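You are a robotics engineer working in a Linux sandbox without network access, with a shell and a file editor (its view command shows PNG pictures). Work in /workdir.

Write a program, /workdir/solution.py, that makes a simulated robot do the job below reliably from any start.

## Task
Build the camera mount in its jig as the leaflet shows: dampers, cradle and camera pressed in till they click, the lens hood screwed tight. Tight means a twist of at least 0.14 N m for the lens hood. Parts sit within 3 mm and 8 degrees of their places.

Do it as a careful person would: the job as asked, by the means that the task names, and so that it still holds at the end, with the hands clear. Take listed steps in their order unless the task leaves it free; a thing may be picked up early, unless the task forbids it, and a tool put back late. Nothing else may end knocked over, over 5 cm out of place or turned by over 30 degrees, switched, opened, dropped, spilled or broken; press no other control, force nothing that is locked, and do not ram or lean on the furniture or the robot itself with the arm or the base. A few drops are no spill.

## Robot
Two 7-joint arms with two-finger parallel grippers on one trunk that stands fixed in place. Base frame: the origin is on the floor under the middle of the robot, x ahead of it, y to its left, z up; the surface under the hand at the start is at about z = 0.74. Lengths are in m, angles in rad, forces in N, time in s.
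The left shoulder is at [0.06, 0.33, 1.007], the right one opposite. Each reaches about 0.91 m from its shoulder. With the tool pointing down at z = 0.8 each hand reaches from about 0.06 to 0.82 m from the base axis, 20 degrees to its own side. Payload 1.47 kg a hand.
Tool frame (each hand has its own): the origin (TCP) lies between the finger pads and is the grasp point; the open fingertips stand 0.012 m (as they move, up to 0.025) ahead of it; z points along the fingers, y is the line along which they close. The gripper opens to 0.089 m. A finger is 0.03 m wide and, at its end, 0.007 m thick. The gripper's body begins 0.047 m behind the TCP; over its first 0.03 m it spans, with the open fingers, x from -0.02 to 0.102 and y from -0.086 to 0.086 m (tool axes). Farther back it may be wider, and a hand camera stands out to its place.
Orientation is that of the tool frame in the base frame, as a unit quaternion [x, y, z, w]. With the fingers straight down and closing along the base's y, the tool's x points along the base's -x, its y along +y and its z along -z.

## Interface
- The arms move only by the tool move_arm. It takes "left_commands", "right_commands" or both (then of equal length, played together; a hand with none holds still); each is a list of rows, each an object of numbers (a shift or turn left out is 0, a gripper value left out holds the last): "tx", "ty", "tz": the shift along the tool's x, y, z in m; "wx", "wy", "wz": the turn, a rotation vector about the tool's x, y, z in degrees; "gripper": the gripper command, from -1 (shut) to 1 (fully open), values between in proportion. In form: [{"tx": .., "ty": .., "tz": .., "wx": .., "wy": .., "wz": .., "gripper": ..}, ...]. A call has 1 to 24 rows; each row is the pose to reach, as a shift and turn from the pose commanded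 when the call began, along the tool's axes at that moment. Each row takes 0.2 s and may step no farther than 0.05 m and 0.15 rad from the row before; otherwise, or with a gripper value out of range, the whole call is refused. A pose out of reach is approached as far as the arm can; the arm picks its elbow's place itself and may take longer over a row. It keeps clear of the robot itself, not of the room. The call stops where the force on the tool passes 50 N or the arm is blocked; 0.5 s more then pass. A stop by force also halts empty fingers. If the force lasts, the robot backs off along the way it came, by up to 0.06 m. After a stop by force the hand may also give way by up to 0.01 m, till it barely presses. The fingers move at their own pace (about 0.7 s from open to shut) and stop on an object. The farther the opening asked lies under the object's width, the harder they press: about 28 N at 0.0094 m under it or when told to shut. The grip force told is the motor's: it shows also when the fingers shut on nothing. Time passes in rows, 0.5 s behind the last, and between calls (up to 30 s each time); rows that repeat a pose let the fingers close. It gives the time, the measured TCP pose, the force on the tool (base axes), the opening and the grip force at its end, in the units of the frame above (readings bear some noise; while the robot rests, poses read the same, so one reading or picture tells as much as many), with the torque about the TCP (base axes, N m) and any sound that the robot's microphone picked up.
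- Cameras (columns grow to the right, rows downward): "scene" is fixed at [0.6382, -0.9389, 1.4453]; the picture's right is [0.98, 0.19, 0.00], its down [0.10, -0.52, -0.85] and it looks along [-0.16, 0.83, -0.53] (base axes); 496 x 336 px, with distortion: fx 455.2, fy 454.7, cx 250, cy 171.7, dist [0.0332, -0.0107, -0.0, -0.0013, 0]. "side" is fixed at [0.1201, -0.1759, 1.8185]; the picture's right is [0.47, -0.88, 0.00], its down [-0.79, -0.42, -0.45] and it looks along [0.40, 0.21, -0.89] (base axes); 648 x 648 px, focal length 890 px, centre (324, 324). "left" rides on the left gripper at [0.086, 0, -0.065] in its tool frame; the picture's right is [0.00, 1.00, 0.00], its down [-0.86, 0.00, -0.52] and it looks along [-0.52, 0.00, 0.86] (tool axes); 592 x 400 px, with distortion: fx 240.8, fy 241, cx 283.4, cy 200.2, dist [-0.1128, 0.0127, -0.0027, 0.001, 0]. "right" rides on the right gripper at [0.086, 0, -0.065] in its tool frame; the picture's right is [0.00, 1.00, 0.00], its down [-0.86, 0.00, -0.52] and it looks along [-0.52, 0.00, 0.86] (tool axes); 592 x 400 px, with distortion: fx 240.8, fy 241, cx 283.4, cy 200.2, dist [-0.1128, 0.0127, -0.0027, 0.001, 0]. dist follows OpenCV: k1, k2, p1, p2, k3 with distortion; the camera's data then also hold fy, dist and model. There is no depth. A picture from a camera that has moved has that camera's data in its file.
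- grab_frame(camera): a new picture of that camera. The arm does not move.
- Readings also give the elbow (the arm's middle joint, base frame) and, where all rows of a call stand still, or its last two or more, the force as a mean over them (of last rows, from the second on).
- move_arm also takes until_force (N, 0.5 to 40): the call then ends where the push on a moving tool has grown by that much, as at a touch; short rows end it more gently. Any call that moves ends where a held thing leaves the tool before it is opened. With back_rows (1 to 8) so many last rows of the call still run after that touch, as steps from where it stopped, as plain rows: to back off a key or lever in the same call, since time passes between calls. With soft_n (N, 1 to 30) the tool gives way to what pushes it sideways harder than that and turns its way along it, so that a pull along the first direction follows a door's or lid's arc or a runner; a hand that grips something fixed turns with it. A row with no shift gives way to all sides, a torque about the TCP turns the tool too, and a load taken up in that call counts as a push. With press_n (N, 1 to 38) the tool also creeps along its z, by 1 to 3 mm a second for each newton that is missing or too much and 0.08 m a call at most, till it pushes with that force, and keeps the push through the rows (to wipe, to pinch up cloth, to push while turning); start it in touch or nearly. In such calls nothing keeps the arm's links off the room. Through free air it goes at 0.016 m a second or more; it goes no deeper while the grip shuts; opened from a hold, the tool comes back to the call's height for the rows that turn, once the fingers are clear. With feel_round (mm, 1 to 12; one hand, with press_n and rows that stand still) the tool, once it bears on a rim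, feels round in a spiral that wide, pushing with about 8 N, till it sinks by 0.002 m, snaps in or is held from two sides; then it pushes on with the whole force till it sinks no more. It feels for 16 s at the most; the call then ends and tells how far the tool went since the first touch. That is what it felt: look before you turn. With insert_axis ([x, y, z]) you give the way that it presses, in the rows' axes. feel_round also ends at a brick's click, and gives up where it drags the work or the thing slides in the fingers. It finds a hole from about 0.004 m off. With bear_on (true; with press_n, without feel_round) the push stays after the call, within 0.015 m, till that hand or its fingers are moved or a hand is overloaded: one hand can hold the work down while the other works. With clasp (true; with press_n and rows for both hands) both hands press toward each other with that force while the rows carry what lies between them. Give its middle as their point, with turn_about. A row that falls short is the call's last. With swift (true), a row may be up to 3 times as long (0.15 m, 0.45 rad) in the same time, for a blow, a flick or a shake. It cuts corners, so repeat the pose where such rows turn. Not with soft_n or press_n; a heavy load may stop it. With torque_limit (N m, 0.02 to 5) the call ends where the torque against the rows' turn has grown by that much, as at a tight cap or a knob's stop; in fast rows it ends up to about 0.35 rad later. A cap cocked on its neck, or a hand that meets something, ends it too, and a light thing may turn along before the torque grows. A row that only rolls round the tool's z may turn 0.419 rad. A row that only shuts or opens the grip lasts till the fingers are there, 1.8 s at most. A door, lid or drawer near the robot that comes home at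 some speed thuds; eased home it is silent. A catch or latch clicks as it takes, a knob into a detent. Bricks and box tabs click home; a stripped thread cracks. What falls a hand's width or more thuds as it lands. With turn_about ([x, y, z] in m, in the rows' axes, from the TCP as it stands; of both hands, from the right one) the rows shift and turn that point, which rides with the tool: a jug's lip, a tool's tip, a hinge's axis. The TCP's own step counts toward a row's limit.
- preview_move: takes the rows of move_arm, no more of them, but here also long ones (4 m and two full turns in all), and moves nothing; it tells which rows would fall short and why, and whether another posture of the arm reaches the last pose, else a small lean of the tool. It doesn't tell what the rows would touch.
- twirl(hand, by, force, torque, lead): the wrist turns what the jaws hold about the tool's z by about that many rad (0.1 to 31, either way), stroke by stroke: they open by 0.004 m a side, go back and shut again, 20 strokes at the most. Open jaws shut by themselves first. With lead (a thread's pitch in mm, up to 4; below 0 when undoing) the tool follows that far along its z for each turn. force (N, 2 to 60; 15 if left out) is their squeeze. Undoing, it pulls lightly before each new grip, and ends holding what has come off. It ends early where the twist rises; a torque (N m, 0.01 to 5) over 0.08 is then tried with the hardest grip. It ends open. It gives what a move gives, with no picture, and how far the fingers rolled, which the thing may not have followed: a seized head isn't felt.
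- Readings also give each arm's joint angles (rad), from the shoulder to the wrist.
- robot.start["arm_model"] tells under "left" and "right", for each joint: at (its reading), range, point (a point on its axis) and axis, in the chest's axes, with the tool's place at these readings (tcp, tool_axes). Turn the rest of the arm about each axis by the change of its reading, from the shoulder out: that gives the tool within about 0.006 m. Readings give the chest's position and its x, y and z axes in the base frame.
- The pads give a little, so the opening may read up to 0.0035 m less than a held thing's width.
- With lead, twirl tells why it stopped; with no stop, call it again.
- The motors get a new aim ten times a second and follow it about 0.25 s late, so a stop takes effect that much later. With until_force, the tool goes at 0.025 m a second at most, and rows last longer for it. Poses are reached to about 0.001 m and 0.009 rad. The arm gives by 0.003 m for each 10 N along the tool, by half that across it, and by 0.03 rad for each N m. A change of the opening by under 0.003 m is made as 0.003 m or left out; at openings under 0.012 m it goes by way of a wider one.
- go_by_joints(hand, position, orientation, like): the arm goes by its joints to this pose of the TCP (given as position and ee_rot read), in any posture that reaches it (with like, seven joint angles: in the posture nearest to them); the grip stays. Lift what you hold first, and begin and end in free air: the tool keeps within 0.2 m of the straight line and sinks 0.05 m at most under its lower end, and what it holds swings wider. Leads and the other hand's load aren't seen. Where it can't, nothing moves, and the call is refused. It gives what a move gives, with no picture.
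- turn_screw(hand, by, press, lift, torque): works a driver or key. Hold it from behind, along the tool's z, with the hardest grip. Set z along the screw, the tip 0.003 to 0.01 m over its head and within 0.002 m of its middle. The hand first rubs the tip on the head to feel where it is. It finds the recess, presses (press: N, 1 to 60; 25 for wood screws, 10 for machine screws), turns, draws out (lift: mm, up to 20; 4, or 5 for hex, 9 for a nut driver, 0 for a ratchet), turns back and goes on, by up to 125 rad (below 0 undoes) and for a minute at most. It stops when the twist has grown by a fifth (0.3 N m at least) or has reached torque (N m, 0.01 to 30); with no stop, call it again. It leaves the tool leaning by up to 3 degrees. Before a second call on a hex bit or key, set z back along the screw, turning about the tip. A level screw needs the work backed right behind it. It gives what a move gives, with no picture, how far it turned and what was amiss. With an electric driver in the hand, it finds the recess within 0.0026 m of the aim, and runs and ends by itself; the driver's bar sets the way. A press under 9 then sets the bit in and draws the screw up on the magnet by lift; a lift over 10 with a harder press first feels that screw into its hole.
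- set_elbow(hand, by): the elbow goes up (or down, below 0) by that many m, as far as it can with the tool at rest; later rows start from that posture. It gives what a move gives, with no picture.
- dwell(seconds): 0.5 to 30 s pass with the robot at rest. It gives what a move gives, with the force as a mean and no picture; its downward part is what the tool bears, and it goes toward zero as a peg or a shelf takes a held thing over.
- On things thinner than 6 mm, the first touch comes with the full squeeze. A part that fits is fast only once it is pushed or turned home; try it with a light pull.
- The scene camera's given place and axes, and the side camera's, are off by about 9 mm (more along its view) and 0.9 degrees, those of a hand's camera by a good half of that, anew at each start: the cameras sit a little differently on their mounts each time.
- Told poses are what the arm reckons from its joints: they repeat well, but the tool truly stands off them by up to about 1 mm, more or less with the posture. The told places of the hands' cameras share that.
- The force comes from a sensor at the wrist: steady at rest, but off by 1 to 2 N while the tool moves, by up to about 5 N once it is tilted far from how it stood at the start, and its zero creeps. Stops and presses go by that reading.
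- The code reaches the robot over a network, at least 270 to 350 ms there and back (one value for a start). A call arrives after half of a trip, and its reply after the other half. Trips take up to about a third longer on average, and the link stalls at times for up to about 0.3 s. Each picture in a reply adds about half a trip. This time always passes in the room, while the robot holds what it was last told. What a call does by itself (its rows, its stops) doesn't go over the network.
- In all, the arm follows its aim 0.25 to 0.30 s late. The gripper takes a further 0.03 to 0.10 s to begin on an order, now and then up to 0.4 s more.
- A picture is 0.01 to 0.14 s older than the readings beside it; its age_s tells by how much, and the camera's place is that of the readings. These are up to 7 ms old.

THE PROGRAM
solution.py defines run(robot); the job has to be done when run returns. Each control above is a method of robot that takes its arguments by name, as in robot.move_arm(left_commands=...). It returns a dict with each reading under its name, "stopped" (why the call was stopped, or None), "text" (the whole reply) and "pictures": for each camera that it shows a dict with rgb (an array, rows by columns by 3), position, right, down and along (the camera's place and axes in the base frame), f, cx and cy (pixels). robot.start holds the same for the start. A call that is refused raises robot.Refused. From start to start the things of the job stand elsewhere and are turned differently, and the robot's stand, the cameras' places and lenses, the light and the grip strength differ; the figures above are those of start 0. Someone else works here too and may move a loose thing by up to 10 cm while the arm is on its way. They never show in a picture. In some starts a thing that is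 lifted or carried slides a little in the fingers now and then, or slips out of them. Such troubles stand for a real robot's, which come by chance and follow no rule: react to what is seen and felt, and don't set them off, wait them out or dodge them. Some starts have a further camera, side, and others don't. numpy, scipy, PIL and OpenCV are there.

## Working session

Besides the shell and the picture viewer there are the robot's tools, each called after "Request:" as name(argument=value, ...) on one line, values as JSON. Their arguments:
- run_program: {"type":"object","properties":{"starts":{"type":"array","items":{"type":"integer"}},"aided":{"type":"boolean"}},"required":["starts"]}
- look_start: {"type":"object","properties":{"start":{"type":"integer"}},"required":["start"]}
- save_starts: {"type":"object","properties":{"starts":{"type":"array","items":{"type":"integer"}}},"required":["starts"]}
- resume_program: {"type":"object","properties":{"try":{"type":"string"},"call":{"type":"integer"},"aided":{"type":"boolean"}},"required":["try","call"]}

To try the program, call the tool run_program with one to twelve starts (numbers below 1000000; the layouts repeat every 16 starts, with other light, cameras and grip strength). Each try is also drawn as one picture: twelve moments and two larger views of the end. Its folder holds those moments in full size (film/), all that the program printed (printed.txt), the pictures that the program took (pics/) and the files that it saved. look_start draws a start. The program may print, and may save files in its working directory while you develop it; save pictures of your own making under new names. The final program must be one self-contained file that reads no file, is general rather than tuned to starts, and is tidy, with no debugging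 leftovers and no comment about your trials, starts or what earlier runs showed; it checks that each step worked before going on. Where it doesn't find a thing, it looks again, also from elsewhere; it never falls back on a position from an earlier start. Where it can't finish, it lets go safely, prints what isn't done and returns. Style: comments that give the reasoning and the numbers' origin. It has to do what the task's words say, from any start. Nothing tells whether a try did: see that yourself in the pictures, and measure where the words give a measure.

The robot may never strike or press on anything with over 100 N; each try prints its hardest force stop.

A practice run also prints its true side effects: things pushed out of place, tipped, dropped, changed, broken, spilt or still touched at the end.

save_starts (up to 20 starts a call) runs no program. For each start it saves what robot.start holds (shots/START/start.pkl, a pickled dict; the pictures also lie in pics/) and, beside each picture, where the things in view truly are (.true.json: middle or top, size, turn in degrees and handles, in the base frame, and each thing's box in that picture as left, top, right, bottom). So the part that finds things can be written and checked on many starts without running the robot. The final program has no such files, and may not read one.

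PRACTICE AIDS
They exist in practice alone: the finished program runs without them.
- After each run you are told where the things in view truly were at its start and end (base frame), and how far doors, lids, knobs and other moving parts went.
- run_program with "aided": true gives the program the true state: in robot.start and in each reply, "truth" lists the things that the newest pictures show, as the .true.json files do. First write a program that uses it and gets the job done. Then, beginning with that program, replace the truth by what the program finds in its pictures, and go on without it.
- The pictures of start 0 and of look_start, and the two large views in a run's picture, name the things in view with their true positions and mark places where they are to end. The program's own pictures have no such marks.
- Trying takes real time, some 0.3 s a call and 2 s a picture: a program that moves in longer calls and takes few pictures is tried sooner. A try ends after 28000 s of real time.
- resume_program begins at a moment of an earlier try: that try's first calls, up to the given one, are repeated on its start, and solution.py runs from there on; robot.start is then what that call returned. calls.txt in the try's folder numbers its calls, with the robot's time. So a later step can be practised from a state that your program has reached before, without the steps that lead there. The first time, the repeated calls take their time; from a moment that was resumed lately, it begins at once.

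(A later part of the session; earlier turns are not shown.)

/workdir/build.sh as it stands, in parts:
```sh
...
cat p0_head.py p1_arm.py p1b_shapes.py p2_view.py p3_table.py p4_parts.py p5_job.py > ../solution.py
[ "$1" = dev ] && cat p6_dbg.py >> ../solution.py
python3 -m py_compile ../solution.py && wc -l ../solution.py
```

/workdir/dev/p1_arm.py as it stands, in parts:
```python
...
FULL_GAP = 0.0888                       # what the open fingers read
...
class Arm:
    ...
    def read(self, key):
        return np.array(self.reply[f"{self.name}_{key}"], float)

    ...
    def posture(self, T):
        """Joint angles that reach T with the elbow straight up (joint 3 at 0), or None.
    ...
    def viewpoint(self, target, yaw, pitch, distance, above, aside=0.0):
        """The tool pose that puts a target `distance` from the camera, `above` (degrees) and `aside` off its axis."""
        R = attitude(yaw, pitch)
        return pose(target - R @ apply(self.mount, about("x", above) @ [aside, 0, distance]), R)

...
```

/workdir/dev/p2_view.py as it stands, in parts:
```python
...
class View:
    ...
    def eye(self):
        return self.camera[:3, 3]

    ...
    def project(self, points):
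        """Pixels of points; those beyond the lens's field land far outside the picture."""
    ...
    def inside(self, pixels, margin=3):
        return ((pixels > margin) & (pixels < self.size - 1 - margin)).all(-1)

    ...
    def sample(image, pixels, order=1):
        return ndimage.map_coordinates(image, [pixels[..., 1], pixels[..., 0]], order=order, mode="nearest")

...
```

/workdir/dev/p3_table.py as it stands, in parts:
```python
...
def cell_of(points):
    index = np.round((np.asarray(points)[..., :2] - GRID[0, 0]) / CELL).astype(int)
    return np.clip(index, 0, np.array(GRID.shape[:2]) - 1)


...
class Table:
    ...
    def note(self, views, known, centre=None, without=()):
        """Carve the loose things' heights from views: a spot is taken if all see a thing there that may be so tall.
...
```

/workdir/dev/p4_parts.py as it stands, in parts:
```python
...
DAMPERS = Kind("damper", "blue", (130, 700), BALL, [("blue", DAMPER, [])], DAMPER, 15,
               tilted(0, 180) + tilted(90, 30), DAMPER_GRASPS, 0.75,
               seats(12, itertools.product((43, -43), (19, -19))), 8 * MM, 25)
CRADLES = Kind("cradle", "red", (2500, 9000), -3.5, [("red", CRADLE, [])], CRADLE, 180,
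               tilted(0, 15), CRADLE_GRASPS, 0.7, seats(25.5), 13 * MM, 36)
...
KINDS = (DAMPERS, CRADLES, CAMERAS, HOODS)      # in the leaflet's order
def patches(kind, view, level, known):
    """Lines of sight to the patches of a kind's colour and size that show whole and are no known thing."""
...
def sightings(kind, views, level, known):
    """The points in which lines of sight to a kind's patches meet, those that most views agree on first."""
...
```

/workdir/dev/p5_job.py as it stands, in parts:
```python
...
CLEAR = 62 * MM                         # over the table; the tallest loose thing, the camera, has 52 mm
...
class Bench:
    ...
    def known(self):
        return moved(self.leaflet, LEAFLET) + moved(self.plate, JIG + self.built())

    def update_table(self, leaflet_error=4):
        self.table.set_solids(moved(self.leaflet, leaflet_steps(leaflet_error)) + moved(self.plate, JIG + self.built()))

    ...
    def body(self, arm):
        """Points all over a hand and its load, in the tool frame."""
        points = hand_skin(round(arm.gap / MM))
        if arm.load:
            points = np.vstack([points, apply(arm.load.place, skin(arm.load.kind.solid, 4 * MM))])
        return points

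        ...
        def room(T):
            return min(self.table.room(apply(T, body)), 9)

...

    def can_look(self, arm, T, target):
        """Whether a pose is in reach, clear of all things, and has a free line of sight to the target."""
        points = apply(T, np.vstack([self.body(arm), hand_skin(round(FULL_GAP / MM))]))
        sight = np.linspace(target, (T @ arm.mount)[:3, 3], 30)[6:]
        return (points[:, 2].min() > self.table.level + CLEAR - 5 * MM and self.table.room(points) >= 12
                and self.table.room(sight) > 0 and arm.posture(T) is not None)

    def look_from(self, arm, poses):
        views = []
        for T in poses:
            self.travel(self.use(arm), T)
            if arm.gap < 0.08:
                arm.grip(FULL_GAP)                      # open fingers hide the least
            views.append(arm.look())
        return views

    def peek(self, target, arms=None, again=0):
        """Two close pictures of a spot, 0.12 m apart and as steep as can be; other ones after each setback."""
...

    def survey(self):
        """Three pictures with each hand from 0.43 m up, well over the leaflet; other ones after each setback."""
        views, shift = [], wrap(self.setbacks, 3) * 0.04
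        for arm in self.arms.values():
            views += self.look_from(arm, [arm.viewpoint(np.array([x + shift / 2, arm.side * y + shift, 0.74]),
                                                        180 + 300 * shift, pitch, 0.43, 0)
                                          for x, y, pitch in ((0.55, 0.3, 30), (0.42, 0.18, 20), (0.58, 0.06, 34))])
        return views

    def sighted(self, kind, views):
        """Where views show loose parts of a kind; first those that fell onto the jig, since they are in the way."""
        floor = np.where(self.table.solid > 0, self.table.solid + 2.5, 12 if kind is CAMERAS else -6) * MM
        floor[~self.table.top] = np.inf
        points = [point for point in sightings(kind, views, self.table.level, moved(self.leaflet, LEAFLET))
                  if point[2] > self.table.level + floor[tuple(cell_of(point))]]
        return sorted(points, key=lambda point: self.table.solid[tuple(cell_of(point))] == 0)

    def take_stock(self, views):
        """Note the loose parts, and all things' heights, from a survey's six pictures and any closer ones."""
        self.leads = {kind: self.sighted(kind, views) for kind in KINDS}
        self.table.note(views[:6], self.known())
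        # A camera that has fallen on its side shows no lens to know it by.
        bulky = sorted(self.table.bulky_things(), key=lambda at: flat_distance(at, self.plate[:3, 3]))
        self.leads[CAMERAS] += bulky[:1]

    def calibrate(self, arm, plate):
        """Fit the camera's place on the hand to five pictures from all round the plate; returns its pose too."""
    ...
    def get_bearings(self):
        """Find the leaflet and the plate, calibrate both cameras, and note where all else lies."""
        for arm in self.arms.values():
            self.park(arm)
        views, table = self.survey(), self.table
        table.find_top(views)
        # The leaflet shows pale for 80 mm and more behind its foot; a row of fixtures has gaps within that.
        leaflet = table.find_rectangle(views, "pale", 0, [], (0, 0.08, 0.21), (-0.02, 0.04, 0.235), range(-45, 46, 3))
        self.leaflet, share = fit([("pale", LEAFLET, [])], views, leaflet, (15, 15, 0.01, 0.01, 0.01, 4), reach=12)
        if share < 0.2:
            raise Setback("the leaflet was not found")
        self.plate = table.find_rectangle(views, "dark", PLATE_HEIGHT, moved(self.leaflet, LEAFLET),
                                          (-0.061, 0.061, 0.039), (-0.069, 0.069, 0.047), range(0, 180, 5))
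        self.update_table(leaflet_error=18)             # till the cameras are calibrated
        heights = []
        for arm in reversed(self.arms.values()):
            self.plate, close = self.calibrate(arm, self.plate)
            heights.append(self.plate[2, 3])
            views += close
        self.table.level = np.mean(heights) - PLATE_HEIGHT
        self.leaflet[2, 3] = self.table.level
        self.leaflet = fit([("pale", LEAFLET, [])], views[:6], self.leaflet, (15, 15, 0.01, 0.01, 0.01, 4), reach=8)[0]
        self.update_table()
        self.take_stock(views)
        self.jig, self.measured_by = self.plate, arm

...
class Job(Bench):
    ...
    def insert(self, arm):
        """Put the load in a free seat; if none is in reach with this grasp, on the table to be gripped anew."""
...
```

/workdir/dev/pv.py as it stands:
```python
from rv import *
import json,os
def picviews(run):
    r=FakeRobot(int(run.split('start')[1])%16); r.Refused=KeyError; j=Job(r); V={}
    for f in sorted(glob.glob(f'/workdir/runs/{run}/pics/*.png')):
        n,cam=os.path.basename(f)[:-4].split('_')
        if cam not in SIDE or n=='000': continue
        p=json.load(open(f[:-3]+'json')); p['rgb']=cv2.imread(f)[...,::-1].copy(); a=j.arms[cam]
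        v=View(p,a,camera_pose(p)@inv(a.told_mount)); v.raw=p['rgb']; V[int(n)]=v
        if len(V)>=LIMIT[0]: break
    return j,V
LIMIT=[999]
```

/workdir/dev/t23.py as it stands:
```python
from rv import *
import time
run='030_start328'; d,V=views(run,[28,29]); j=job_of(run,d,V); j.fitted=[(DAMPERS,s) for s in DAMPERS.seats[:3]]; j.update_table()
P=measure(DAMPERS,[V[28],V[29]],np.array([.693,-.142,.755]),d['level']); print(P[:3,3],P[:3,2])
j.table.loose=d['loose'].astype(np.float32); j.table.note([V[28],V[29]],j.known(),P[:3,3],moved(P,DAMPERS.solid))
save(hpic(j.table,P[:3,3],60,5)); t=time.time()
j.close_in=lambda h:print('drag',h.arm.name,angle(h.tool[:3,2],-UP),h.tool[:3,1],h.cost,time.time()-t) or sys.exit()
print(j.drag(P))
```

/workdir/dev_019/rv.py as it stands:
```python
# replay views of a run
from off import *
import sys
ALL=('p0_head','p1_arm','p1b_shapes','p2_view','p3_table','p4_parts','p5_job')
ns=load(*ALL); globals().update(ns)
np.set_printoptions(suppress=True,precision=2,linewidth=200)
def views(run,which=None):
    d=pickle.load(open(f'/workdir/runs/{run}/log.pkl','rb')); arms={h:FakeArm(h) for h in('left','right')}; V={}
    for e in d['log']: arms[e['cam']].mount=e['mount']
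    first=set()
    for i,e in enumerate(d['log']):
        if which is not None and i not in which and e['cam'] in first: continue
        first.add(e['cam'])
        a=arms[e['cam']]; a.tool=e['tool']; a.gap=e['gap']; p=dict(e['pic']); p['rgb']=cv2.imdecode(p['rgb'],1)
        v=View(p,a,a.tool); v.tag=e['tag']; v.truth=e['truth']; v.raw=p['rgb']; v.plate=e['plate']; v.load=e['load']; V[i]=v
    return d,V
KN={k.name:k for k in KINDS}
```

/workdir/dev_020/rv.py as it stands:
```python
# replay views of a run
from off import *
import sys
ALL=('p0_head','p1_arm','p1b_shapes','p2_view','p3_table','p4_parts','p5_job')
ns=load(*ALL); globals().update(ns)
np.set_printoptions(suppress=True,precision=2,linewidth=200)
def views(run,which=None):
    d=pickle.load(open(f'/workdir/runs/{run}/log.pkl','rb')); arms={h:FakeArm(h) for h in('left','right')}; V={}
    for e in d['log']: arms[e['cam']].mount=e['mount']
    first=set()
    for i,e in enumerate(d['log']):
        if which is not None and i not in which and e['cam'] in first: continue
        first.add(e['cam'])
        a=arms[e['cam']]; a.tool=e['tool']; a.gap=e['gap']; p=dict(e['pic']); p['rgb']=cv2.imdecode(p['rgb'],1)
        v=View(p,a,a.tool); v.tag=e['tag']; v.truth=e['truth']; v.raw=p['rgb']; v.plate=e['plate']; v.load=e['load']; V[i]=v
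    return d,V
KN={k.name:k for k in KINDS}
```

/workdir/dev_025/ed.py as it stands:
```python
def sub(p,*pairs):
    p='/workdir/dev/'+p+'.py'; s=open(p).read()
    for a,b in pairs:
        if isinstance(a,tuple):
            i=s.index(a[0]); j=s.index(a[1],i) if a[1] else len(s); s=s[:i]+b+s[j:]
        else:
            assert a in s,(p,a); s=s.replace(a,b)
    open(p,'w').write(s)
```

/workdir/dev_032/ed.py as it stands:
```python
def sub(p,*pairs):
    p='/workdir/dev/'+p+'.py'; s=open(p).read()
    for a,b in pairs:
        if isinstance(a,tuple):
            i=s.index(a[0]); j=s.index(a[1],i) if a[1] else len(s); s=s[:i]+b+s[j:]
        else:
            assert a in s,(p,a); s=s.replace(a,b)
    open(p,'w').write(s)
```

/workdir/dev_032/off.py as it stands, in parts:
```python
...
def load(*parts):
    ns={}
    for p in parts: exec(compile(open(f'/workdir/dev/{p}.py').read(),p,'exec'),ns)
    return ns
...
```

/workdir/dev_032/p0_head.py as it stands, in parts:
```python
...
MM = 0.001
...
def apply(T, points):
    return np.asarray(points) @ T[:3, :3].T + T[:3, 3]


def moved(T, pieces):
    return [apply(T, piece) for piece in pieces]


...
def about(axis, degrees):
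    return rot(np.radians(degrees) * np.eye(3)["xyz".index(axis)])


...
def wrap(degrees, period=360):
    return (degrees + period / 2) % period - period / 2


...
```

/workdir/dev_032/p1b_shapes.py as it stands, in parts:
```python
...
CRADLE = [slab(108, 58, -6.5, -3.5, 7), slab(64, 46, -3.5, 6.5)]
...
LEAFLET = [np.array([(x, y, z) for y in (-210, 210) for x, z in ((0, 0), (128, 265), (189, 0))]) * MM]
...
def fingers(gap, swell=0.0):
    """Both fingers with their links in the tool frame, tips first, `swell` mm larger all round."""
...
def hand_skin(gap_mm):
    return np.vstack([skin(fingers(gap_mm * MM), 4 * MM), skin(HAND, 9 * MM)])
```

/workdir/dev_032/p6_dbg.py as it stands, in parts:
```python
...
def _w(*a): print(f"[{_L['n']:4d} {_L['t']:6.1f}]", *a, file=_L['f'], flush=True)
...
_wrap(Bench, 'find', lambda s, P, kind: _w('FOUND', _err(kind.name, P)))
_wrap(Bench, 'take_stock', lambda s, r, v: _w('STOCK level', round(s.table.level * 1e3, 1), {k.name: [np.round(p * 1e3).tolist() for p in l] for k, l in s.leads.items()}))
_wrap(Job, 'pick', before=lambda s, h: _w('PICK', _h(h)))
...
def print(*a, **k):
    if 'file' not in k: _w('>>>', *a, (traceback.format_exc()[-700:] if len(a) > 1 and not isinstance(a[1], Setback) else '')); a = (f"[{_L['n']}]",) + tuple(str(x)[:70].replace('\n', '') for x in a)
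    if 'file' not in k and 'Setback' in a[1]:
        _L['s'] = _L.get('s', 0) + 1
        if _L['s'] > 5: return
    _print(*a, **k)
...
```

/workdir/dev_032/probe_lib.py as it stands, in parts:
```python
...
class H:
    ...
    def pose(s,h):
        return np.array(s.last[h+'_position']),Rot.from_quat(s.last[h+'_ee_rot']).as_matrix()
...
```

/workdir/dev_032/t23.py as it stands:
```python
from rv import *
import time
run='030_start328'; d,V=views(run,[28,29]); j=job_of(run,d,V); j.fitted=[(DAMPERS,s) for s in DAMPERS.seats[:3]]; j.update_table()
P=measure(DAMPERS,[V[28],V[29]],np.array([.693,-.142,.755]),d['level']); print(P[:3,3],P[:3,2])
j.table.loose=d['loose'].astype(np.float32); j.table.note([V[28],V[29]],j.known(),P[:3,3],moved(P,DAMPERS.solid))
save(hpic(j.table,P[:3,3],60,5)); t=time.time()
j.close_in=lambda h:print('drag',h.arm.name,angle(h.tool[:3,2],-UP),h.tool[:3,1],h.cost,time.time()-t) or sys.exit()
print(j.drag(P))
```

View /tmp/a.png

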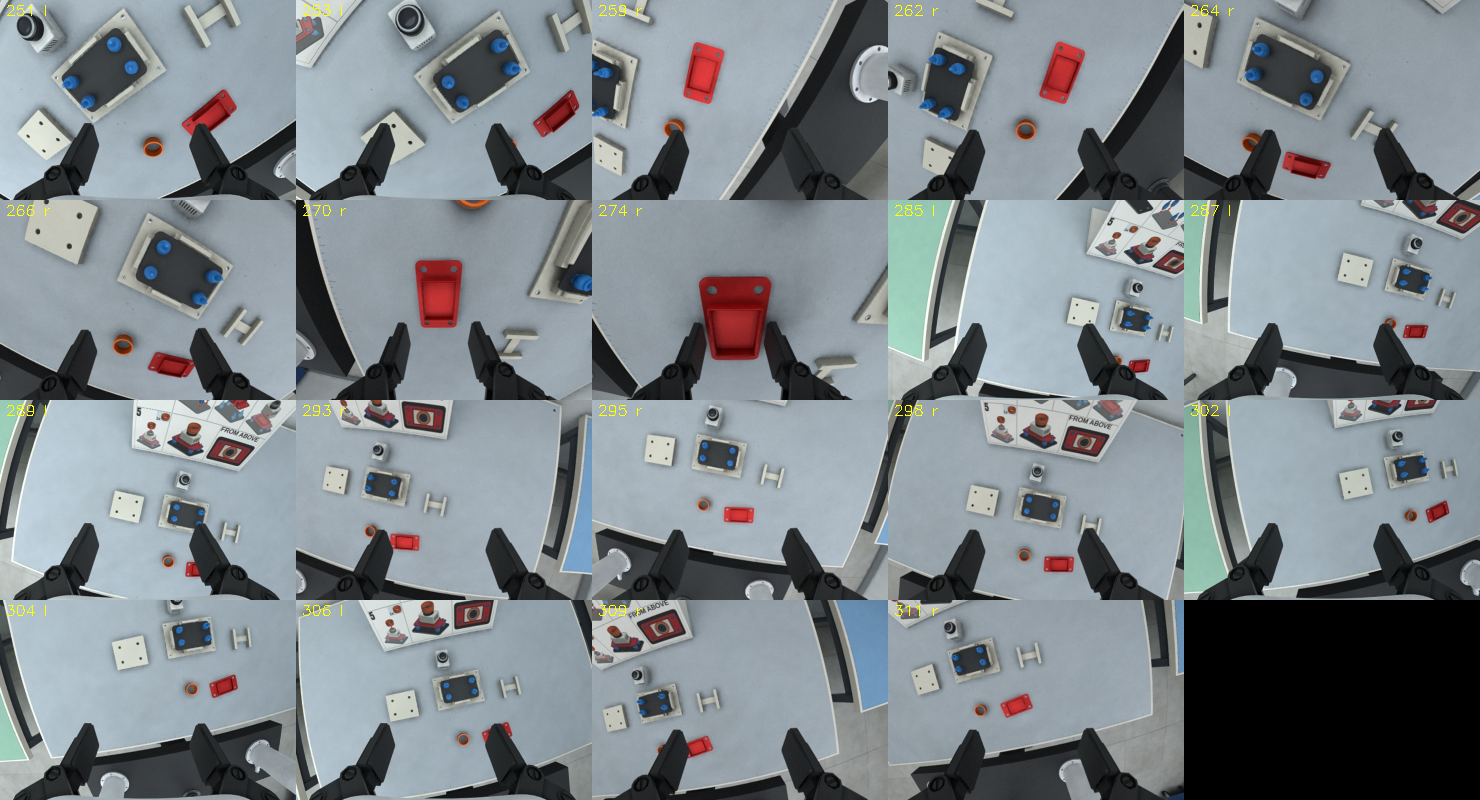

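```bash
cd /workdir/dev; export OMP_NUM_THREADS=1; cat > /tmp/l.py <<'E'
import sys; sys.path.insert(0,'/workdir/dev')
from pv import *
j,V=picviews('036_start2011'); L=list(V.values())
q=[L[:6],L[6:11],L[11:16]]; print([[v.arm.name[0] for v in g] for g in q])
j.park=lambda a:None; j.survey=lambda:list(q[0]); j.look_from=lambda arm,poses:[v for v in L[6:16] if v.arm is arm]
j.get_bearings(); print(j.plate[:3,3],j.table.level,j.leads[CRADLES])
j.fitted=[(DAMPERS,s) for s in DAMPERS.seats]; j.update_table()
for ks in ((285,287,289,293,295,298),(302,304,306,309,311,315)):
    vs=[V[k] for k in ks]
    print([len(patches(CRADLES,v,j.table.level,moved(j.leaflet,LEAFLET))) for v in vs], np.array(sightings(CRADLES,vs,j.table.level,moved(j.leaflet,LEAFLET)))*1e3)
    j.take_stock(vs); print(j.leads[CRADLES])
    for v in vs:
        r=patches(CRADLES,v,j.table.level,moved(j.leaflet,LEAFLET))
        print('  ',v.eye*1e3,[(v.eye+x*(j.table.level+.005-v.eye[2])/x[2])*1e3 for x in r])
E
python3 /tmp/l.py
```

```text
[['l', 'l', 'l', 'r', 'r', 'r'], ['r', 'r', 'r', 'r', 'r'], ['l', 'l', 'l', 'l', 'l']]
[ 0.58 -0.06  0.77] 0.7405714219793241 [array([ 0.39, -0.17,  0.75])]
[0, 1, 0, 0, 1, 0] [[ 392.25 -167.24  746.7 ]]
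[array([ 0.39, -0.17,  0.75])]
   [ 577.99  343.44 1169.79] []
   [ 521.32  239.85 1162.21] [array([ 392.53, -168.17,  745.57])]
   [ 579.88   99.13 1169.25] []
   [ 573.86 -254.66 1171.07] []
   [ 517.94 -121.61 1161.73] [array([ 391.28, -167.38,  745.57])]
   [ 576.4   -20.34 1169.43] []
[1, 1, 0, 0, 1, 0] [[ 392.01 -167.11  746.68]]
[array([ 0.39, -0.17,  0.75])]
   [ 540.14  259.27 1169.7 ] [array([ 391.48, -168.89,  745.57])]
   [ 482.86  125.05 1162.12] [array([ 392.47, -167.14,  745.57])]
   [ 539.45   26.27 1169.24] []
   [ 538.8  -337.55 1169.97] []
   [ 479.97 -235.31 1163.13] [array([ 391.18, -167.03,  745.57])]
   [ 538.62  -92.57 1168.83] []
```

```bash
cd /workdir/dev; export OMP_NUM_THREADS=1; cat >> /tmp/l.py <<'E'
print('---')
j.table.note([V[259],V[262]], j.known(), np.array([.393,-.169,.747]), moved(pose((.393,-.169,.7475),about('z',-82)),CRADLE))
for ks in ((285,287,289,293,295,298),(302,304,306,309,311,315)):
    j.take_stock([V[k] for k in ks]); j.look_from=lambda arm,poses:poses; lead=j.leads[CRADLES][0]
    i,k=cell_of(lead); print(j.table.loose[i-24:i+25:4,k-32:k+33:4].astype(int)); print('peek',len(j.peek(lead)))
E
python3 /tmp/l.py | sed -n '/---/,$p'
```

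```text
---
[[ 0  0  0  0  0  0  0  0  0  0  0  0  0  0  0  0  0]
 [ 0  0  0  0  0  0  0  0  0  0  0  0  0  0  0  0  0]
 [ 0  0  0  0  0  0  0  4  4  4  4 14 14 14 14  0  0]
 [ 0  0  4  4  4 14 14 14 14 14 14 19 19 19 27 14  0]
 [ 0  4 14 14 19 19 19 27 27 27 27 34 34 19 41  0  0]
 [ 0  4 14 14 27 27 34 41 41 41 41 41 41 41 34 14  0]
 [ 0  4 14 19 27 27 41 41 41 41 41 41 41 41 41 14  0]
 [ 0  4 14 19 19 27 34 41 41 41 41 41 41 41 41 19  0]
 [ 0  0 14 14 19 27 34 41 41 41 41 41 41 41 41 34  0]
 [ 0  0 14 14 19 27 34 41 41 41 41 41 41 41 41 27  0]
 [ 0  0  4 14 19 27 34 34 41 41 41 41 41 41  0  0  0]
 [ 0  0  0  0 14  0  0  0  0  0  0  0  0  0  0  0  0]
 [ 0  0  0  0  0  0  0  0  0  0  0  0  0  0  0  0  0]]
peek 2
[[ 0  0  0  0  0  0  0  0  0  0  0  0  0  0  0  0  0]
 [ 0  0  0  0  0  0  0  0  0  0  0  0  0  0  0  0  0]
 [ 0  0  0  0  0  0  0  0  4  4  4  4 14 14 14  0  0]
 [ 0  0  4  4  4 14 14 14 14 14 19 19 19 27 14  0  0]
 [ 0  4 14 14 19 19 19 27 27 27 27 34 34 34 19  0  0]
 [ 0  4 14 19 27 27 34 41 41 41 41 41 41 41 27  4  0]
 [ 0  4 14 19 27 34 41 41 41 41 41 41 41 41 27 14  0]
 [ 0  0 14 19 27 34 41 41 41 41 41 41 41 41 27 14  0]
 [ 0  0 14 19 19 27 41 41 41 41 41 41 41 41 34 14  0]
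 [ 0  0  4 14 19 27 34 41 41 41 41 41 41 41 27  0  0]
 [ 0  0  4 14 19 27 19 41 41 34  0  0  0  0  0  0  0]
 [ 0  0  0  0  0  0  0  0  0  0  0  0  0  0  0  0  0]
 [ 0  0  0  0  0  0  0  0  0  0  0  0  0  0  0  0  0]]
peek 2
```

```bash
cd /workdir/dev; export OMP_NUM_THREADS=1; cat > t22.py <<'E'
from pv import *
LIMIT[0]=1
j,V=picviews('036_start2011'); v0=list(V.values())[0]
import copy
def fake(arm,poses):
    out=[]
    for T in poses:
        assert arm.posture(T) is not None, T
        v=copy.copy(v0); v.tool=T; v.arm=arm; out.append(v)
    return out
j.look_from=fake
xs=np.arange(.30,.90,.04); ys=np.arange(.48,-.49,-.04); out=[]
for name,half in (('cradle',(.056,.031)),('hood',(.022,.022))):
    n=np.zeros((3,len(xs),len(ys)))
    for s in range(3):
        j.setbacks=s; vs=j.survey()
        for a,x in enumerate(xs):
            for b,y in enumerate(ys):
                ok=[]
                for yaw in (0,45,90,135):
                    pts=np.stack(np.meshgrid(np.linspace(-1,1,7)*half[0],np.linspace(-1,1,5)*half[1],[0]),-1).reshape(-1,3)@about('z',yaw).T+[x,y,.75]
                    c=0
                    for v in vs:
                        px=v.project(pts); c+=bool(v.inside(px).all() and not v.sample(v.hand,px,0).any())
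                    ok.append(c)
                n[s,a,b]=min(ok)
    out.append([''.join(str(int(c)) for c in (n[:,a]>=2).sum(0))+'  '+''.join(str(int(c)) for c in n[0,a]) for a in range(len(xs))])
for a in range(len(xs))[::-1]: print('%.2f'%xs[a],out[0][a],'|',out[1][a])
E
python3 t22.py; cd ..; grep -c "fit in_seat" runs/03[34]*/trace.txt | cut -d: -f2 | tr '\n' ' '
```

```text
0.90 2122223333333322222222222  2222223322222222233322222 | 3333333333333333332222222  2222233333334333333332222
0.86 3333333333333333333222222  2222223333444443333322222 | 3333333333333333333333322  3333344444444444444443333
0.82 3333333333333333333333333  3333334444444444444433333 | 3333333333333333333333333  3333334444444444444443333
0.78 3333333333333333333333333  3333334444444444444433333 | 3333333333333333333333333  3333334444444444444443333
0.74 3333333333333333333333333  3333333444444444444433333 | 3333333333333333333333333  3333445544444444455554333
0.70 3333333333333333333333333  4333344555444445555543334 | 3333333333333333333333333  4444556666666666666665444
0.66 3333333333333333333333333  3444455666666666666654444 | 3333333333333333333333333  4444556666666666666665444
0.62 3333333333333333333333333  3444455666666666666655444 | 3333333333333333333333333  4444556666666666666665544
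0.58 3333333333333333333333333  3444455666666665665655444 | 3333333333333333333333333  4444556666666666666665544
0.54 3333333333333333333333333  2344444444466544445545433 | 3333333333333333333333333  4444545655666655555565544
0.50 3333333333333333333333333  2343443334446444344544433 | 3333333333333333333333333  3345445444466644445555533
0.46 2333333333333333333333222  2323433334444444334444333 | 3333333333333333333333333  3344444444456544444554533
0.42 2222333333333333333333222  2223334334434344334434323 | 3333333333333333333333333  3344444444454544444554543
0.38 1103333333212122233333212  1112234334212124334422212 | 2233333333333333333333322  3223344444442444444443333
0.34 0003233321000001222222111  0002234321000011234332110 | 2133333333211112233333222  2132244433100013344432322
0.30 0000012210000001122221111  0001112211000001122221110 | 1012233321100011222222111  0011133321100011233322111
1 1 1 1 1 1 2 1 1 2 1 1 2 2 2 1 1 1 1 1 1 2 1 1 
```

```bash
cd /workdir/dev; export OMP_NUM_THREADS=1; python3 - <<'E'
s=open('t22.py').read()
s=s.replace("j.setbacks=s; vs=j.survey()","""sh=wrap(s,3)*.04; vs=[]
        for arm in j.arms.values(): vs+=fake(arm,[arm.viewpoint(np.array([x+sh/2,arm.side*y+sh,.74]),180+300*sh,p,.43,0) for x,y,p in eval(sys.argv[1])])""")
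s=s.replace("for a in range(len(xs))[::-1]:","for a in (14,7,4,3,2,1,0):")
open('t23.py','w').write(s)
E
for c in "((0.55,0.3,30),(0.36,0.16,18),(0.58,0.06,34))" "((0.55,0.3,30),(0.38,0.26,18),(0.36,0.06,15),(0.58,0.06,34))"; do echo $c; python3 t23.py "$c" 2>&1 | tail -7; done; python3 - <<'E'
import pickle,numpy as np
D=pickle.load(open('/tmp/t20.pkl','rb'))
print('table near edge',np.percentile([0.27+0.002*np.flatnonzero(d[2][:,280])[0] for d in D],[0,50,100]))
E
```

```text
((0.55,0.3,30),(0.36,0.16,18),(0.58,0.06,34))
0.86 3333333333333333333222222  2222223333444443333322222 | 3333333333333333333333322  3333344444444444444443333
0.58 3333333333333333333333333  3444455666666665665655444 | 3333333333333333333333333  4444556666666666666665544
0.46 2333333333333333333333322  2323433334444444334444333 | 3333333333333333333333333  3344444444456544444554533
0.42 2223333333333333333333322  2223334334434344334434323 | 3333333333333333333333332  3344444444454544444554543
0.38 1223333333322222333333222  1223334334334334334433322 | 2233333333333333333333333  3234344444444444444444433
0.34 1113333332100012232222121  1102234322110112234432121 | 2233333333332222333333223  2243344433222223344443432
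0.30 0000012320000011222221111  1001112221100011222221111 | 1112233332100112233222122  1111133322110112233322122
((0.55,0.3,30),(0.38,0.26,18),(0.36,0.06,15),(0.58,0.06,34))
0.86 3333333333333333333222222  2222223333444443333322222 | 3333333333333333333333322  3333344444444444444443333
0.58 3333333333333333333333333  4556666888888887887766665 | 3333333333333333333333333  5566668888888888888876666
0.46 3333333333333333333333333  3445545556666666556655455 | 3333333333333333333333333  4565556666678766666775655
0.42 3333333333333333333333333  3445446556656566556655445 | 3333333333333333333333333  5565566666676766666775655
0.38 2333333333333333333333333  2444446556556556556654444 | 3333333333333333333333333  5455466666666666666666545
0.34 2333333333333223333333333  1224345432232322345554222 | 3333333333333333333333333  3354466655334335566665533
0.30 3322333333223222333333323  2222232232222222322443222 | 3333333333333323333333333  2223344432332332344445322
table near edge [0.272 0.272 0.34 ]
```

```bash
cd /workdir/dev; export OMP_NUM_THREADS=1; python3 - <<'E'
from ed import sub
sub('p5_job',
(('    def can_look(self, arm, T, target):','    def look_from('),'''    def can_look(self, arm, T, target):
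        """Whether a pose is in reach and clear of all things, and nothing tall stands in its line of sight."""
        points = apply(T, np.vstack([self.body(arm), hand_skin(round(FULL_GAP / MM))]))
        sight = np.linspace(target, (T @ arm.mount)[:3, 3], 30)[6:]
        return (points[:, 2].min() > self.table.level + CLEAR - 5 * MM and self.table.room(points) >= 12
                and self.table.room(sight[sight[:, 2] > self.table.level + CLEAR]) > 0 and arm.posture(T) is not None)

'''),
(('    def survey(self):','    def sighted('),'''    def survey(self):
        """Four pictures with each hand from 0.43 m up, well over the leaflet; other ones after each setback.

        They show each spot that a hand can reach at least twice, unhidden by the fingers.
        """
        views, shift = [], wrap(self.setbacks, 3) * 0.04
        aims = ((0.55, 0.3, 30), (0.38, 0.26, 18), (0.36, 0.06, 15), (0.58, 0.06, 34))          # x, y and pitch
        for arm in self.arms.values():
            views += self.look_from(arm, [arm.viewpoint(np.array([x + shift / 2, arm.side * y + shift, 0.74]),
                                                        180 + 300 * shift, pitch, 0.43, 0) for x, y, pitch in aims])
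        return views

'''),
(('    def take_stock(self, views):','        # A camera that has fallen'),'''    def take_stock(self, views, close=()):
        """Note the loose parts and all things' heights from a survey; closer pictures help to sight the parts."""
        self.leads = {kind: self.sighted(kind, [*views, *close]) for kind in KINDS}
        self.table.note(views, self.known())
'''),
('''        heights = []
        for arm in reversed(self.arms.values()):
            self.plate, close = self.calibrate(arm, self.plate)
            heights.append(self.plate[2, 3])
            views += close
''','''        heights, close = [], []
        for arm in reversed(self.arms.values()):
            self.plate, pictures = self.calibrate(arm, self.plate)
            heights.append(self.plate[2, 3])
            close += pictures
'''),
('views[:6], self.leaflet','views, self.leaflet'),
('        self.take_stock(views)\n        self.jig','        self.take_stock(views, close)\n        self.jig'))
s=open('p6_dbg.py').read().replace("lambda s, r, v: _w('STOCK","lambda s, r, *v: _w('STOCK"); open('p6_dbg.py','w').write(s)
E
grep -n "\[:6\]" p[0-5]*.py; cd ..; ./build.sh dev; awk 'length>120' dev/p[0-5]*.py; cd dev;  (python3 plansim.py 0 24 > /tmp/ps1.txt 2>&1 & python3 plansim.py 24 48 > /tmp/ps2.txt 2>&1; wait); cat /tmp/ps1.txt /tmp/ps2.txt | cut -c1-200
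```

```text
1812 ../solution.py
4 OK  [680.  90.] [3, 5] {} [] 8s
9 OK  [680.  90.] [3, 5] {} [] 10s
13 OK  [680.  90.] [3, 5] {} [] 9s
27 OK  [630. -60.] [5, 5] {'shift camera': 1} [] 13s
41 OK  [680.  90.] [3, 5] {'shift damper': 1, 'shift camera': 1} [] 8s
```

Request:
run_program(starts=[3020,3021,3022,3023,3024,3025,3026,3027,3028,3029,3030,3031])

```text
start 3020: the program ran to its end; ended at 909 s after 422 calls; force stops 0; side effects: none; picture: runs/038_start3020/film.png
truly, at the start (base frame, m): rubber damper middle [0.666, 0.096, 0.749], turned -119.0 degrees; rubber damper middle [0.491, 0.304, 0.76], turned 43.0 degrees; rubber damper middle [0.441, -0.038, 0.76], turned 40.0 degrees; rubber damper middle [0.723, 0.01, 0.76], turned 128.0 degrees; camera cradle middle [0.687, -0.24, 0.747], turned -3.0 degrees; mapping camera middle [0.675, -0.386, 0.766], turned 16.0 degrees; lens hood middle [0.485, 0.032, 0.749], turned -63.0 degrees; cradle rest middle [0.55, -0.25, 0.747], turned -90.0 degrees; damper holder middle [0.601, 0.133, 0.747], turned -118.0 degrees; hanger plate middle [0.58, -0.06, 0.764], turned -90.0 degrees
truly, at the end (base frame, m): rubber damper middle [0.598, -0.103, 0.778], turned 106.0 degrees; rubber damper middle [0.56, -0.103, 0.778], turned 4.0 degrees; rubber damper middle [0.6, -0.017, 0.778], turned 25.0 degrees; rubber damper middle [0.562, -0.017, 0.778], turned 150.0 degrees; camera cradle middle [0.58, -0.06, 0.792], turned 89.0 degrees; mapping camera middle [0.58, -0.06, 0.814], turned 89.0 degrees; lens hood middle [0.58, -0.06, 0.844], turned -85.0 degrees
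[123] Setback: the damper is not where it was
[422] The camera mount is built.
[422] sim 909 s, cpu 43 s, 98 views

start 3021: the program ran to its end; ended at 632 s after 328 calls; force stops 0; side effects: none; picture: runs/038_start3021/film.png
truly, at the start (base frame, m): rubber damper middle [0.69, 0.198, 0.76], turned -4.0 degrees; rubber damper middle [0.737, 0.011, 0.76], turned 64.0 degrees; rubber damper middle [0.674, 0.357, 0.76], turned -33.0 degrees; rubber damper middle [0.756, 0.139, 0.76], turned -135.0 degrees; camera cradle middle [0.496, 0.088, 0.747], turned -172.0 degrees; mapping camera middle [0.752, -0.062, 0.766], turned -106.0 degrees; lens hood middle [0.519, -0.031, 0.749], turned -127.0 degrees; damper holder middle [0.615, 0.245, 0.747], turned -90.0 degrees
truly, at the end (base frame, m): rubber damper middle [0.612, 0.083, 0.778], turned 9.0 degrees; rubber damper middle [0.65, 0.083, 0.778], turned 80.0 degrees; rubber damper middle [0.61, -0.003, 0.778], turned -32.0 degrees; rubber damper middle [0.648, -0.003, 0.778], turned -149.0 degrees; camera cradle middle [0.63, 0.04, 0.792], turned 89.0 degrees; mapping camera middle [0.63, 0.04, 0.814], turned -91.0 degrees; lens hood middle [0.63, 0.04, 0.844], turned -111.0 degrees
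[328] The camera mount is built.
[328] sim 632 s, cpu 32 s, 80 views

start 3022: the program ran to its end; ended at 842 s after 401 calls; force stops 0; side effects: none; picture: runs/038_start3022/film.png
truly, at the start (base frame, m): rubber damper middle [0.687, 0.363, 0.76], turned -121.0 degrees; rubber damper middle [0.511, 0.282, 0.76], turned 165.0 degrees; rubber damper middle [0.404, 0.205, 0.749], turned 179.0 degrees; rubber damper middle [0.567, 0.315, 0.76], turned -29.0 degrees; camera cradle middle [0.685, -0.226, 0.747], turned 3.0 degrees; mapping camera middle [0.688, 0.123, 0.766], turned -113.0 degrees; lens hood middle [0.631, -0.089, 0.749], turned -7.0 degrees; cradle rest middle [0.55, -0.15, 0.747], turned -90.0 degrees; damper holder middle [0.43, 0.127, 0.747], turned -87.0 degrees; hanger plate middle [0.58, 0.04, 0.764], turned -90.0 degrees
truly, at the end (base frame, m): rubber damper middle [0.6, 0.083, 0.778], turned -150.0 degrees; rubber damper middle [0.56, -0.003, 0.778], turned 177.0 degrees; rubber damper middle [0.598, -0.003, 0.778], turned 135.0 degrees; rubber damper middle [0.562, 0.083, 0.778], turned -62.0 degrees; camera cradle middle [0.58, 0.04, 0.792], turned 89.0 degrees; mapping camera middle [0.58, 0.04, 0.814], turned 89.0 degrees; lens hood middle [0.58, 0.04, 0.844], turned 52.0 degrees
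[318] Setback: the lens hood is not where it was
[401] The camera mount is built.
[401] sim 842 s, cpu 37 s, 95 views

start 3023: the program ran to its end; ended at 727 s after 364 calls; force stops 0; side effects: none; picture: runs/038_start3023/film.png
truly, at the start (base frame, m): rubber damper middle [0.446, 0.12, 0.76], turned -3.0 degrees; rubber damper middle [0.653, 0.33, 0.76], turned 67.0 degrees; rubber damper middle [0.616, 0.156, 0.76], turned 136.0 degrees; rubber damper middle [0.454, 0.057, 0.76], turned 124.0 degrees; camera cradle middle [0.491, -0.225, 0.747], turned 77.0 degrees; mapping camera middle [0.733, 0.018, 0.766], turned 35.0 degrees; lens hood middle [0.724, 0.212, 0.749], turned 87.0 degrees; damper holder middle [0.615, 0.245, 0.747], turned -90.0 degrees; cradle rest middle [0.6, -0.15, 0.747], turned -90.0 degrees; hanger plate middle [0.63, 0.04, 0.764], turned -90.0 degrees
truly, at the end (base frame, m): rubber damper middle [0.65, 0.083, 0.778], turned 11.0 degrees; rubber damper middle [0.61, -0.003, 0.778], turned 62.0 degrees; rubber damper middle [0.648, -0.003, 0.778], turned 117.0 degrees; rubber damper middle [0.612, 0.083, 0.778], turned 135.0 degrees; camera cradle middle [0.63, 0.04, 0.792], turned 89.0 degrees; mapping camera middle [0.63, 0.04, 0.814], turned 89.0 degrees; lens hood middle [0.63, 0.04, 0.844], turned 118.0 degrees
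[198] Setback: the cradle is not where it was
[364] The camera mount is built.
[364] sim 726 s, cpu 36 s, 90 views

start 3024: the program ran to its end; ended at 644 s after 320 calls; force stops 0; side effects: none; picture: runs/038_start3024/film.png
truly, at the start (base frame, m): rubber damper middle [0.655, 0.236, 0.76], turned 63.0 degrees; rubber damper middle [0.431, 0.067, 0.76], turned 152.0 degrees; rubber damper middle [0.742, 0.134, 0.76], turned 13.0 degrees; rubber damper middle [0.529, 0.206, 0.76], turned 10.0 degrees; camera cradle middle [0.561, -0.197, 0.747], turned -65.0 degrees; mapping camera middle [0.672, -0.07, 0.766], turned 32.0 degrees; lens hood middle [0.463, 0.139, 0.749], turned -135.0 degrees; damper holder middle [0.565, 0.295, 0.747], turned -90.0 degrees; hanger plate middle [0.58, 0.09, 0.764], turned -90.0 degrees; cradle rest middle [0.55, -0.1, 0.747], turned -90.0 degrees
truly, at the end (base frame, m): rubber damper middle [0.562, 0.133, 0.778], turned 70.0 degrees; rubber damper middle [0.6, 0.133, 0.778], turned 170.0 degrees; rubber damper middle [0.598, 0.047, 0.778], turned 139.0 degrees; rubber damper middle [0.56, 0.047, 0.778], turned -11.0 degrees; camera cradle middle [0.58, 0.09, 0.792], turned 89.0 degrees; mapping camera middle [0.58, 0.09, 0.814], turned 89.0 degrees; lens hood middle [0.58, 0.09, 0.844], turned -101.0 degrees
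[320] The camera mount is built.
[320] sim 644 s, cpu 32 s, 80 views

start 3025: the program ran to its end; ended at 652 s after 331 calls; force stops 0; side effects: none; picture: runs/038_start3025/film.png
truly, at the start (base frame, m): rubber damper middle [0.668, 0.106, 0.76], turned 142.0 degrees; rubber damper middle [0.706, 0.193, 0.76], turned 47.0 degrees; rubber damper middle [0.367, 0.21, 0.76], turned -130.0 degrees; rubber damper middle [0.469, 0.148, 0.76], turned 90.0 degrees; camera cradle middle [0.411, -0.064, 0.747], turned 31.0 degrees; mapping camera middle [0.635, -0.043, 0.766], turned 118.0 degrees; lens hood middle [0.442, 0.082, 0.749], turned -61.0 degrees; cradle rest middle [0.55, -0.1, 0.747], turned -90.0 degrees; damper holder middle [0.565, 0.295, 0.747], turned -90.0 degrees; hanger plate middle [0.58, 0.09, 0.764], turned -90.0 degrees
truly, at the end (base frame, m): rubber damper middle [0.56, 0.047, 0.778], turned 137.0 degrees; rubber damper middle [0.562, 0.133, 0.778], turned -9.0 degrees; rubber damper middle [0.598, 0.047, 0.778], turned -117.0 degrees; rubber damper middle [0.6, 0.133, 0.778], turned 86.0 degrees; camera cradle middle [0.58, 0.09, 0.792], turned 89.0 degrees; mapping camera middle [0.58, 0.09, 0.814], turned 89.0 degrees; lens hood middle [0.58, 0.09, 0.844], turned -48.0 degrees
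[331] The camera mount is built.
[331] sim 652 s, cpu 33 s, 80 views

start 3026: the program ran to its end; ended at 768 s after 384 calls; force stops 0; side effects: none; picture: runs/038_start3026/film.png
truly, at the start (base frame, m): rubber damper middle [0.716, 0.241, 0.76], turned 75.0 degrees; rubber damper middle [0.724, 0.305, 0.76], turned 10.0 degrees; rubber damper middle [0.457, 0.084, 0.76], turned -9.0 degrees; rubber damper middle [0.703, -0.071, 0.76], turned -146.0 degrees; camera cradle middle [0.617, -0.188, 0.76], turned -148.0 degrees; mapping camera middle [0.843, -0.16, 0.766], turned -70.0 degrees; lens hood middle [0.528, -0.048, 0.749], turned 111.0 degrees; cradle rest middle [0.6, -0.15, 0.747], turned -90.0 degrees; hanger plate middle [0.63, 0.04, 0.764], turned -90.0 degrees
truly, at the end (base frame, m): rubber damper middle [0.612, 0.083, 0.778], turned 79.0 degrees; rubber damper middle [0.65, 0.083, 0.778], turned -22.0 degrees; rubber damper middle [0.648, -0.003, 0.778], turned -5.0 degrees; rubber damper middle [0.61, -0.003, 0.778], turned -180.0 degrees; camera cradle middle [0.63, 0.04, 0.792], turned -91.0 degrees; mapping camera middle [0.63, 0.04, 0.814], turned -91.0 degrees; lens hood middle [0.63, 0.04, 0.844], turned 119.0 degrees
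[291] Setback: the left arm was stopped (stopped in row 3 (left hand): the held thing
[384] The camera mount is built.
[384] sim 768 s, cpu 41 s, 98 views

start 3027: the program ran to its end; ended at 643 s after 330 calls; force stops 0; side effects: none; picture: runs/038_start3027/film.png
truly, at the start (base frame, m): rubber damper middle [0.667, 0.042, 0.76], turned -12.0 degrees; rubber damper middle [0.701, -0.109, 0.76], turned 90.0 degrees; rubber damper middle [0.558, 0.197, 0.76], turned 61.0 degrees; rubber damper middle [0.467, -0.041, 0.76], turned -52.0 degrees; camera cradle middle [0.543, -0.256, 0.76], turned -158.0 degrees; mapping camera middle [0.695, -0.176, 0.766], turned 28.0 degrees; lens hood middle [0.676, -0.269, 0.749], turned 30.0 degrees; cradle rest middle [0.565, -0.287, 0.747], turned -85.0 degrees; hanger plate middle [0.58, -0.11, 0.764], turned -90.0 degrees; damper holder middle [0.565, 0.095, 0.747], turned -90.0 degrees
truly, at the end (base frame, m): rubber damper middle [0.6, -0.067, 0.778], turned 0.0 degrees; rubber damper middle [0.598, -0.153, 0.778], turned 60.0 degrees; rubber damper middle [0.56, -0.153, 0.778], turned 40.0 degrees; rubber damper middle [0.562, -0.067, 0.778], turned -59.0 degrees; camera cradle middle [0.58, -0.11, 0.792], turned -91.0 degrees; mapping camera middle [0.58, -0.11, 0.814], turned 89.0 degrees; lens hood middle [0.58, -0.11, 0.844], turned 26.0 degrees
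[330] The camera mount is built.
[330] sim 643 s, cpu 31 s, 82 views

start 3028: the program ran to its end; ended at 786 s after 380 calls; force stops 0; side effects: none; picture: runs/038_start3028/film.png
truly, at the start (base frame, m): rubber damper middle [0.743, 0.3, 0.76], turned 115.0 degrees; rubber damper middle [0.44, 0.162, 0.76], turned 83.0 degrees; rubber damper middle [0.759, 0.397, 0.76], turned -15.0 degrees; rubber damper middle [0.524, 0.126, 0.76], turned -16.0 degrees; camera cradle middle [0.655, -0.262, 0.747], turned 99.0 degrees; mapping camera middle [0.801, -0.187, 0.766], turned 159.0 degrees; lens hood middle [0.728, 0.083, 0.749], turned 7.0 degrees
truly, at the end (base frame, m): rubber damper middle [0.612, 0.133, 0.778], turned 100.0 degrees; rubber damper middle [0.65, 0.133, 0.778], turned 91.0 degrees; rubber damper middle [0.648, 0.047, 0.778], turned -29.0 degrees; rubber damper middle [0.61, 0.047, 0.778], turned -8.0 degrees; camera cradle middle [0.63, 0.09, 0.792], turned -91.0 degrees; mapping camera middle [0.63, 0.09, 0.814], turned -91.0 degrees; lens hood middle [0.63, 0.09, 0.844], turned -34.0 degrees
[203] Setback: the right arm was stopped (stopped in row 3 (right hand): the held thi
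[380] The camera mount is built.
[380] sim 786 s, cpu 41 s, 94 views

start 3029: the program ran to its end; ended at 684 s after 327 calls; force stops 0; side effects: none; picture: runs/038_start3029/film.png
truly, at the start (base frame, m): rubber damper middle [0.734, -0.183, 0.76], turned 153.0 degrees; rubber damper middle [0.657, -0.18, 0.76], turned -96.0 degrees; rubber damper middle [0.707, 0.2, 0.76], turned 80.0 degrees; rubber damper middle [0.55, -0.184, 0.76], turned 9.0 degrees; camera cradle middle [0.497, 0.006, 0.747], turned 25.0 degrees; mapping camera middle [0.685, -0.252, 0.766], turned -40.0 degrees; lens hood middle [0.771, -0.003, 0.749], turned -31.0 degrees; damper holder middle [0.615, 0.145, 0.747], turned -90.0 degrees; cradle rest middle [0.6, -0.25, 0.747], turned -90.0 degrees; hanger plate middle [0.63, -0.06, 0.764], turned -90.0 degrees
truly, at the end (base frame, m): rubber damper middle [0.61, -0.103, 0.778], turned 136.0 degrees; rubber damper middle [0.612, -0.017, 0.778], turned -85.0 degrees; rubber damper middle [0.65, -0.017, 0.778], turned 98.0 degrees; rubber damper middle [0.648, -0.103, 0.778], turned 6.0 degrees; camera cradle middle [0.63, -0.06, 0.792], turned 89.0 degrees; mapping camera middle [0.63, -0.06, 0.814], turned 90.0 degrees; lens hood middle [0.63, -0.06, 0.844], turned -15.0 degrees
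[327] The camera mount is built.
[327] sim 684 s, cpu 33 s, 82 views

start 3030: the program ran to its end; ended at 872 s after 442 calls; force stops 0; side effects: none; picture: runs/038_start3030/film.png
truly, at the start (base frame, m): rubber damper middle [0.653, 0.114, 0.76], turned -87.0 degrees; rubber damper middle [0.49, 0.066, 0.76], turned 98.0 degrees; rubber damper middle [0.468, -0.002, 0.76], turned -107.0 degrees; rubber damper middle [0.697, 0.168, 0.76], turned -37.0 degrees; camera cradle middle [0.523, -0.215, 0.76], turned -119.0 degrees; mapping camera middle [0.699, -0.093, 0.766], turned -78.0 degrees; lens hood middle [0.659, 0.245, 0.749], turned -28.0 degrees; cradle rest middle [0.55, -0.2, 0.747], turned -90.0 degrees; hanger plate middle [0.58, -0.01, 0.764], turned -90.0 degrees; damper holder middle [0.565, 0.195, 0.747], turned -90.0 degrees
truly, at the end (base frame, m): rubber damper middle [0.562, 0.033, 0.778], turned -103.0 degrees; rubber damper middle [0.6, 0.033, 0.778], turned 123.0 degrees; rubber damper middle [0.598, -0.053, 0.778], turned 44.0 degrees; rubber damper middle [0.56, -0.053, 0.778], turned 10.0 degrees; camera cradle middle [0.58, -0.01, 0.792], turned -91.0 degrees; mapping camera middle [0.58, -0.01, 0.814], turned -91.0 degrees; lens hood middle [0.58, -0.01, 0.844], turned -86.0 degrees
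[95] Setback: the right arm was stopped (stopped in row 5 (right hand): the held thi
[365] Setback: the lens hood is not where it was
[442] The camera mount is built.
[442] sim 872 s, cpu 48 s, 112 views

start 3031: the program ran to its end; ended at 765 s after 382 calls; force stops 0; side effects: none; picture: runs/038_start3031/film.png
truly, at the start (base frame, m): rubber damper middle [0.55, 0.105, 0.76], turned 72.0 degrees; rubber damper middle [0.508, 0.15, 0.76], turned 32.0 degrees; rubber damper middle [0.729, -0.101, 0.76], turned -68.0 degrees; rubber damper middle [0.559, 0.15, 0.76], turned -98.0 degrees; camera cradle middle [0.581, -0.157, 0.756], turned -36.0 degrees; mapping camera middle [0.777, -0.197, 0.766], turned -82.0 degrees; lens hood middle [0.675, 0.375, 0.749], turned -59.0 degrees
truly, at the end (base frame, m): rubber damper middle [0.662, 0.083, 0.778], turned 60.0 degrees; rubber damper middle [0.66, -0.003, 0.778], turned 24.0 degrees; rubber damper middle [0.698, -0.003, 0.778], turned -92.0 degrees; rubber damper middle [0.7, 0.083, 0.778], turned -98.0 degrees; camera cradle middle [0.68, 0.04, 0.792], turned -91.0 degrees; mapping camera middle [0.68, 0.04, 0.814], turned -91.0 degrees; lens hood middle [0.68, 0.04, 0.844], turned -90.0 degrees
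[253] Setback: the right arm was stopped (stopped in row 3 (right hand): the held thi
[382] The camera mount is built.
[382] sim 765 s, cpu 39 s, 98 views
```

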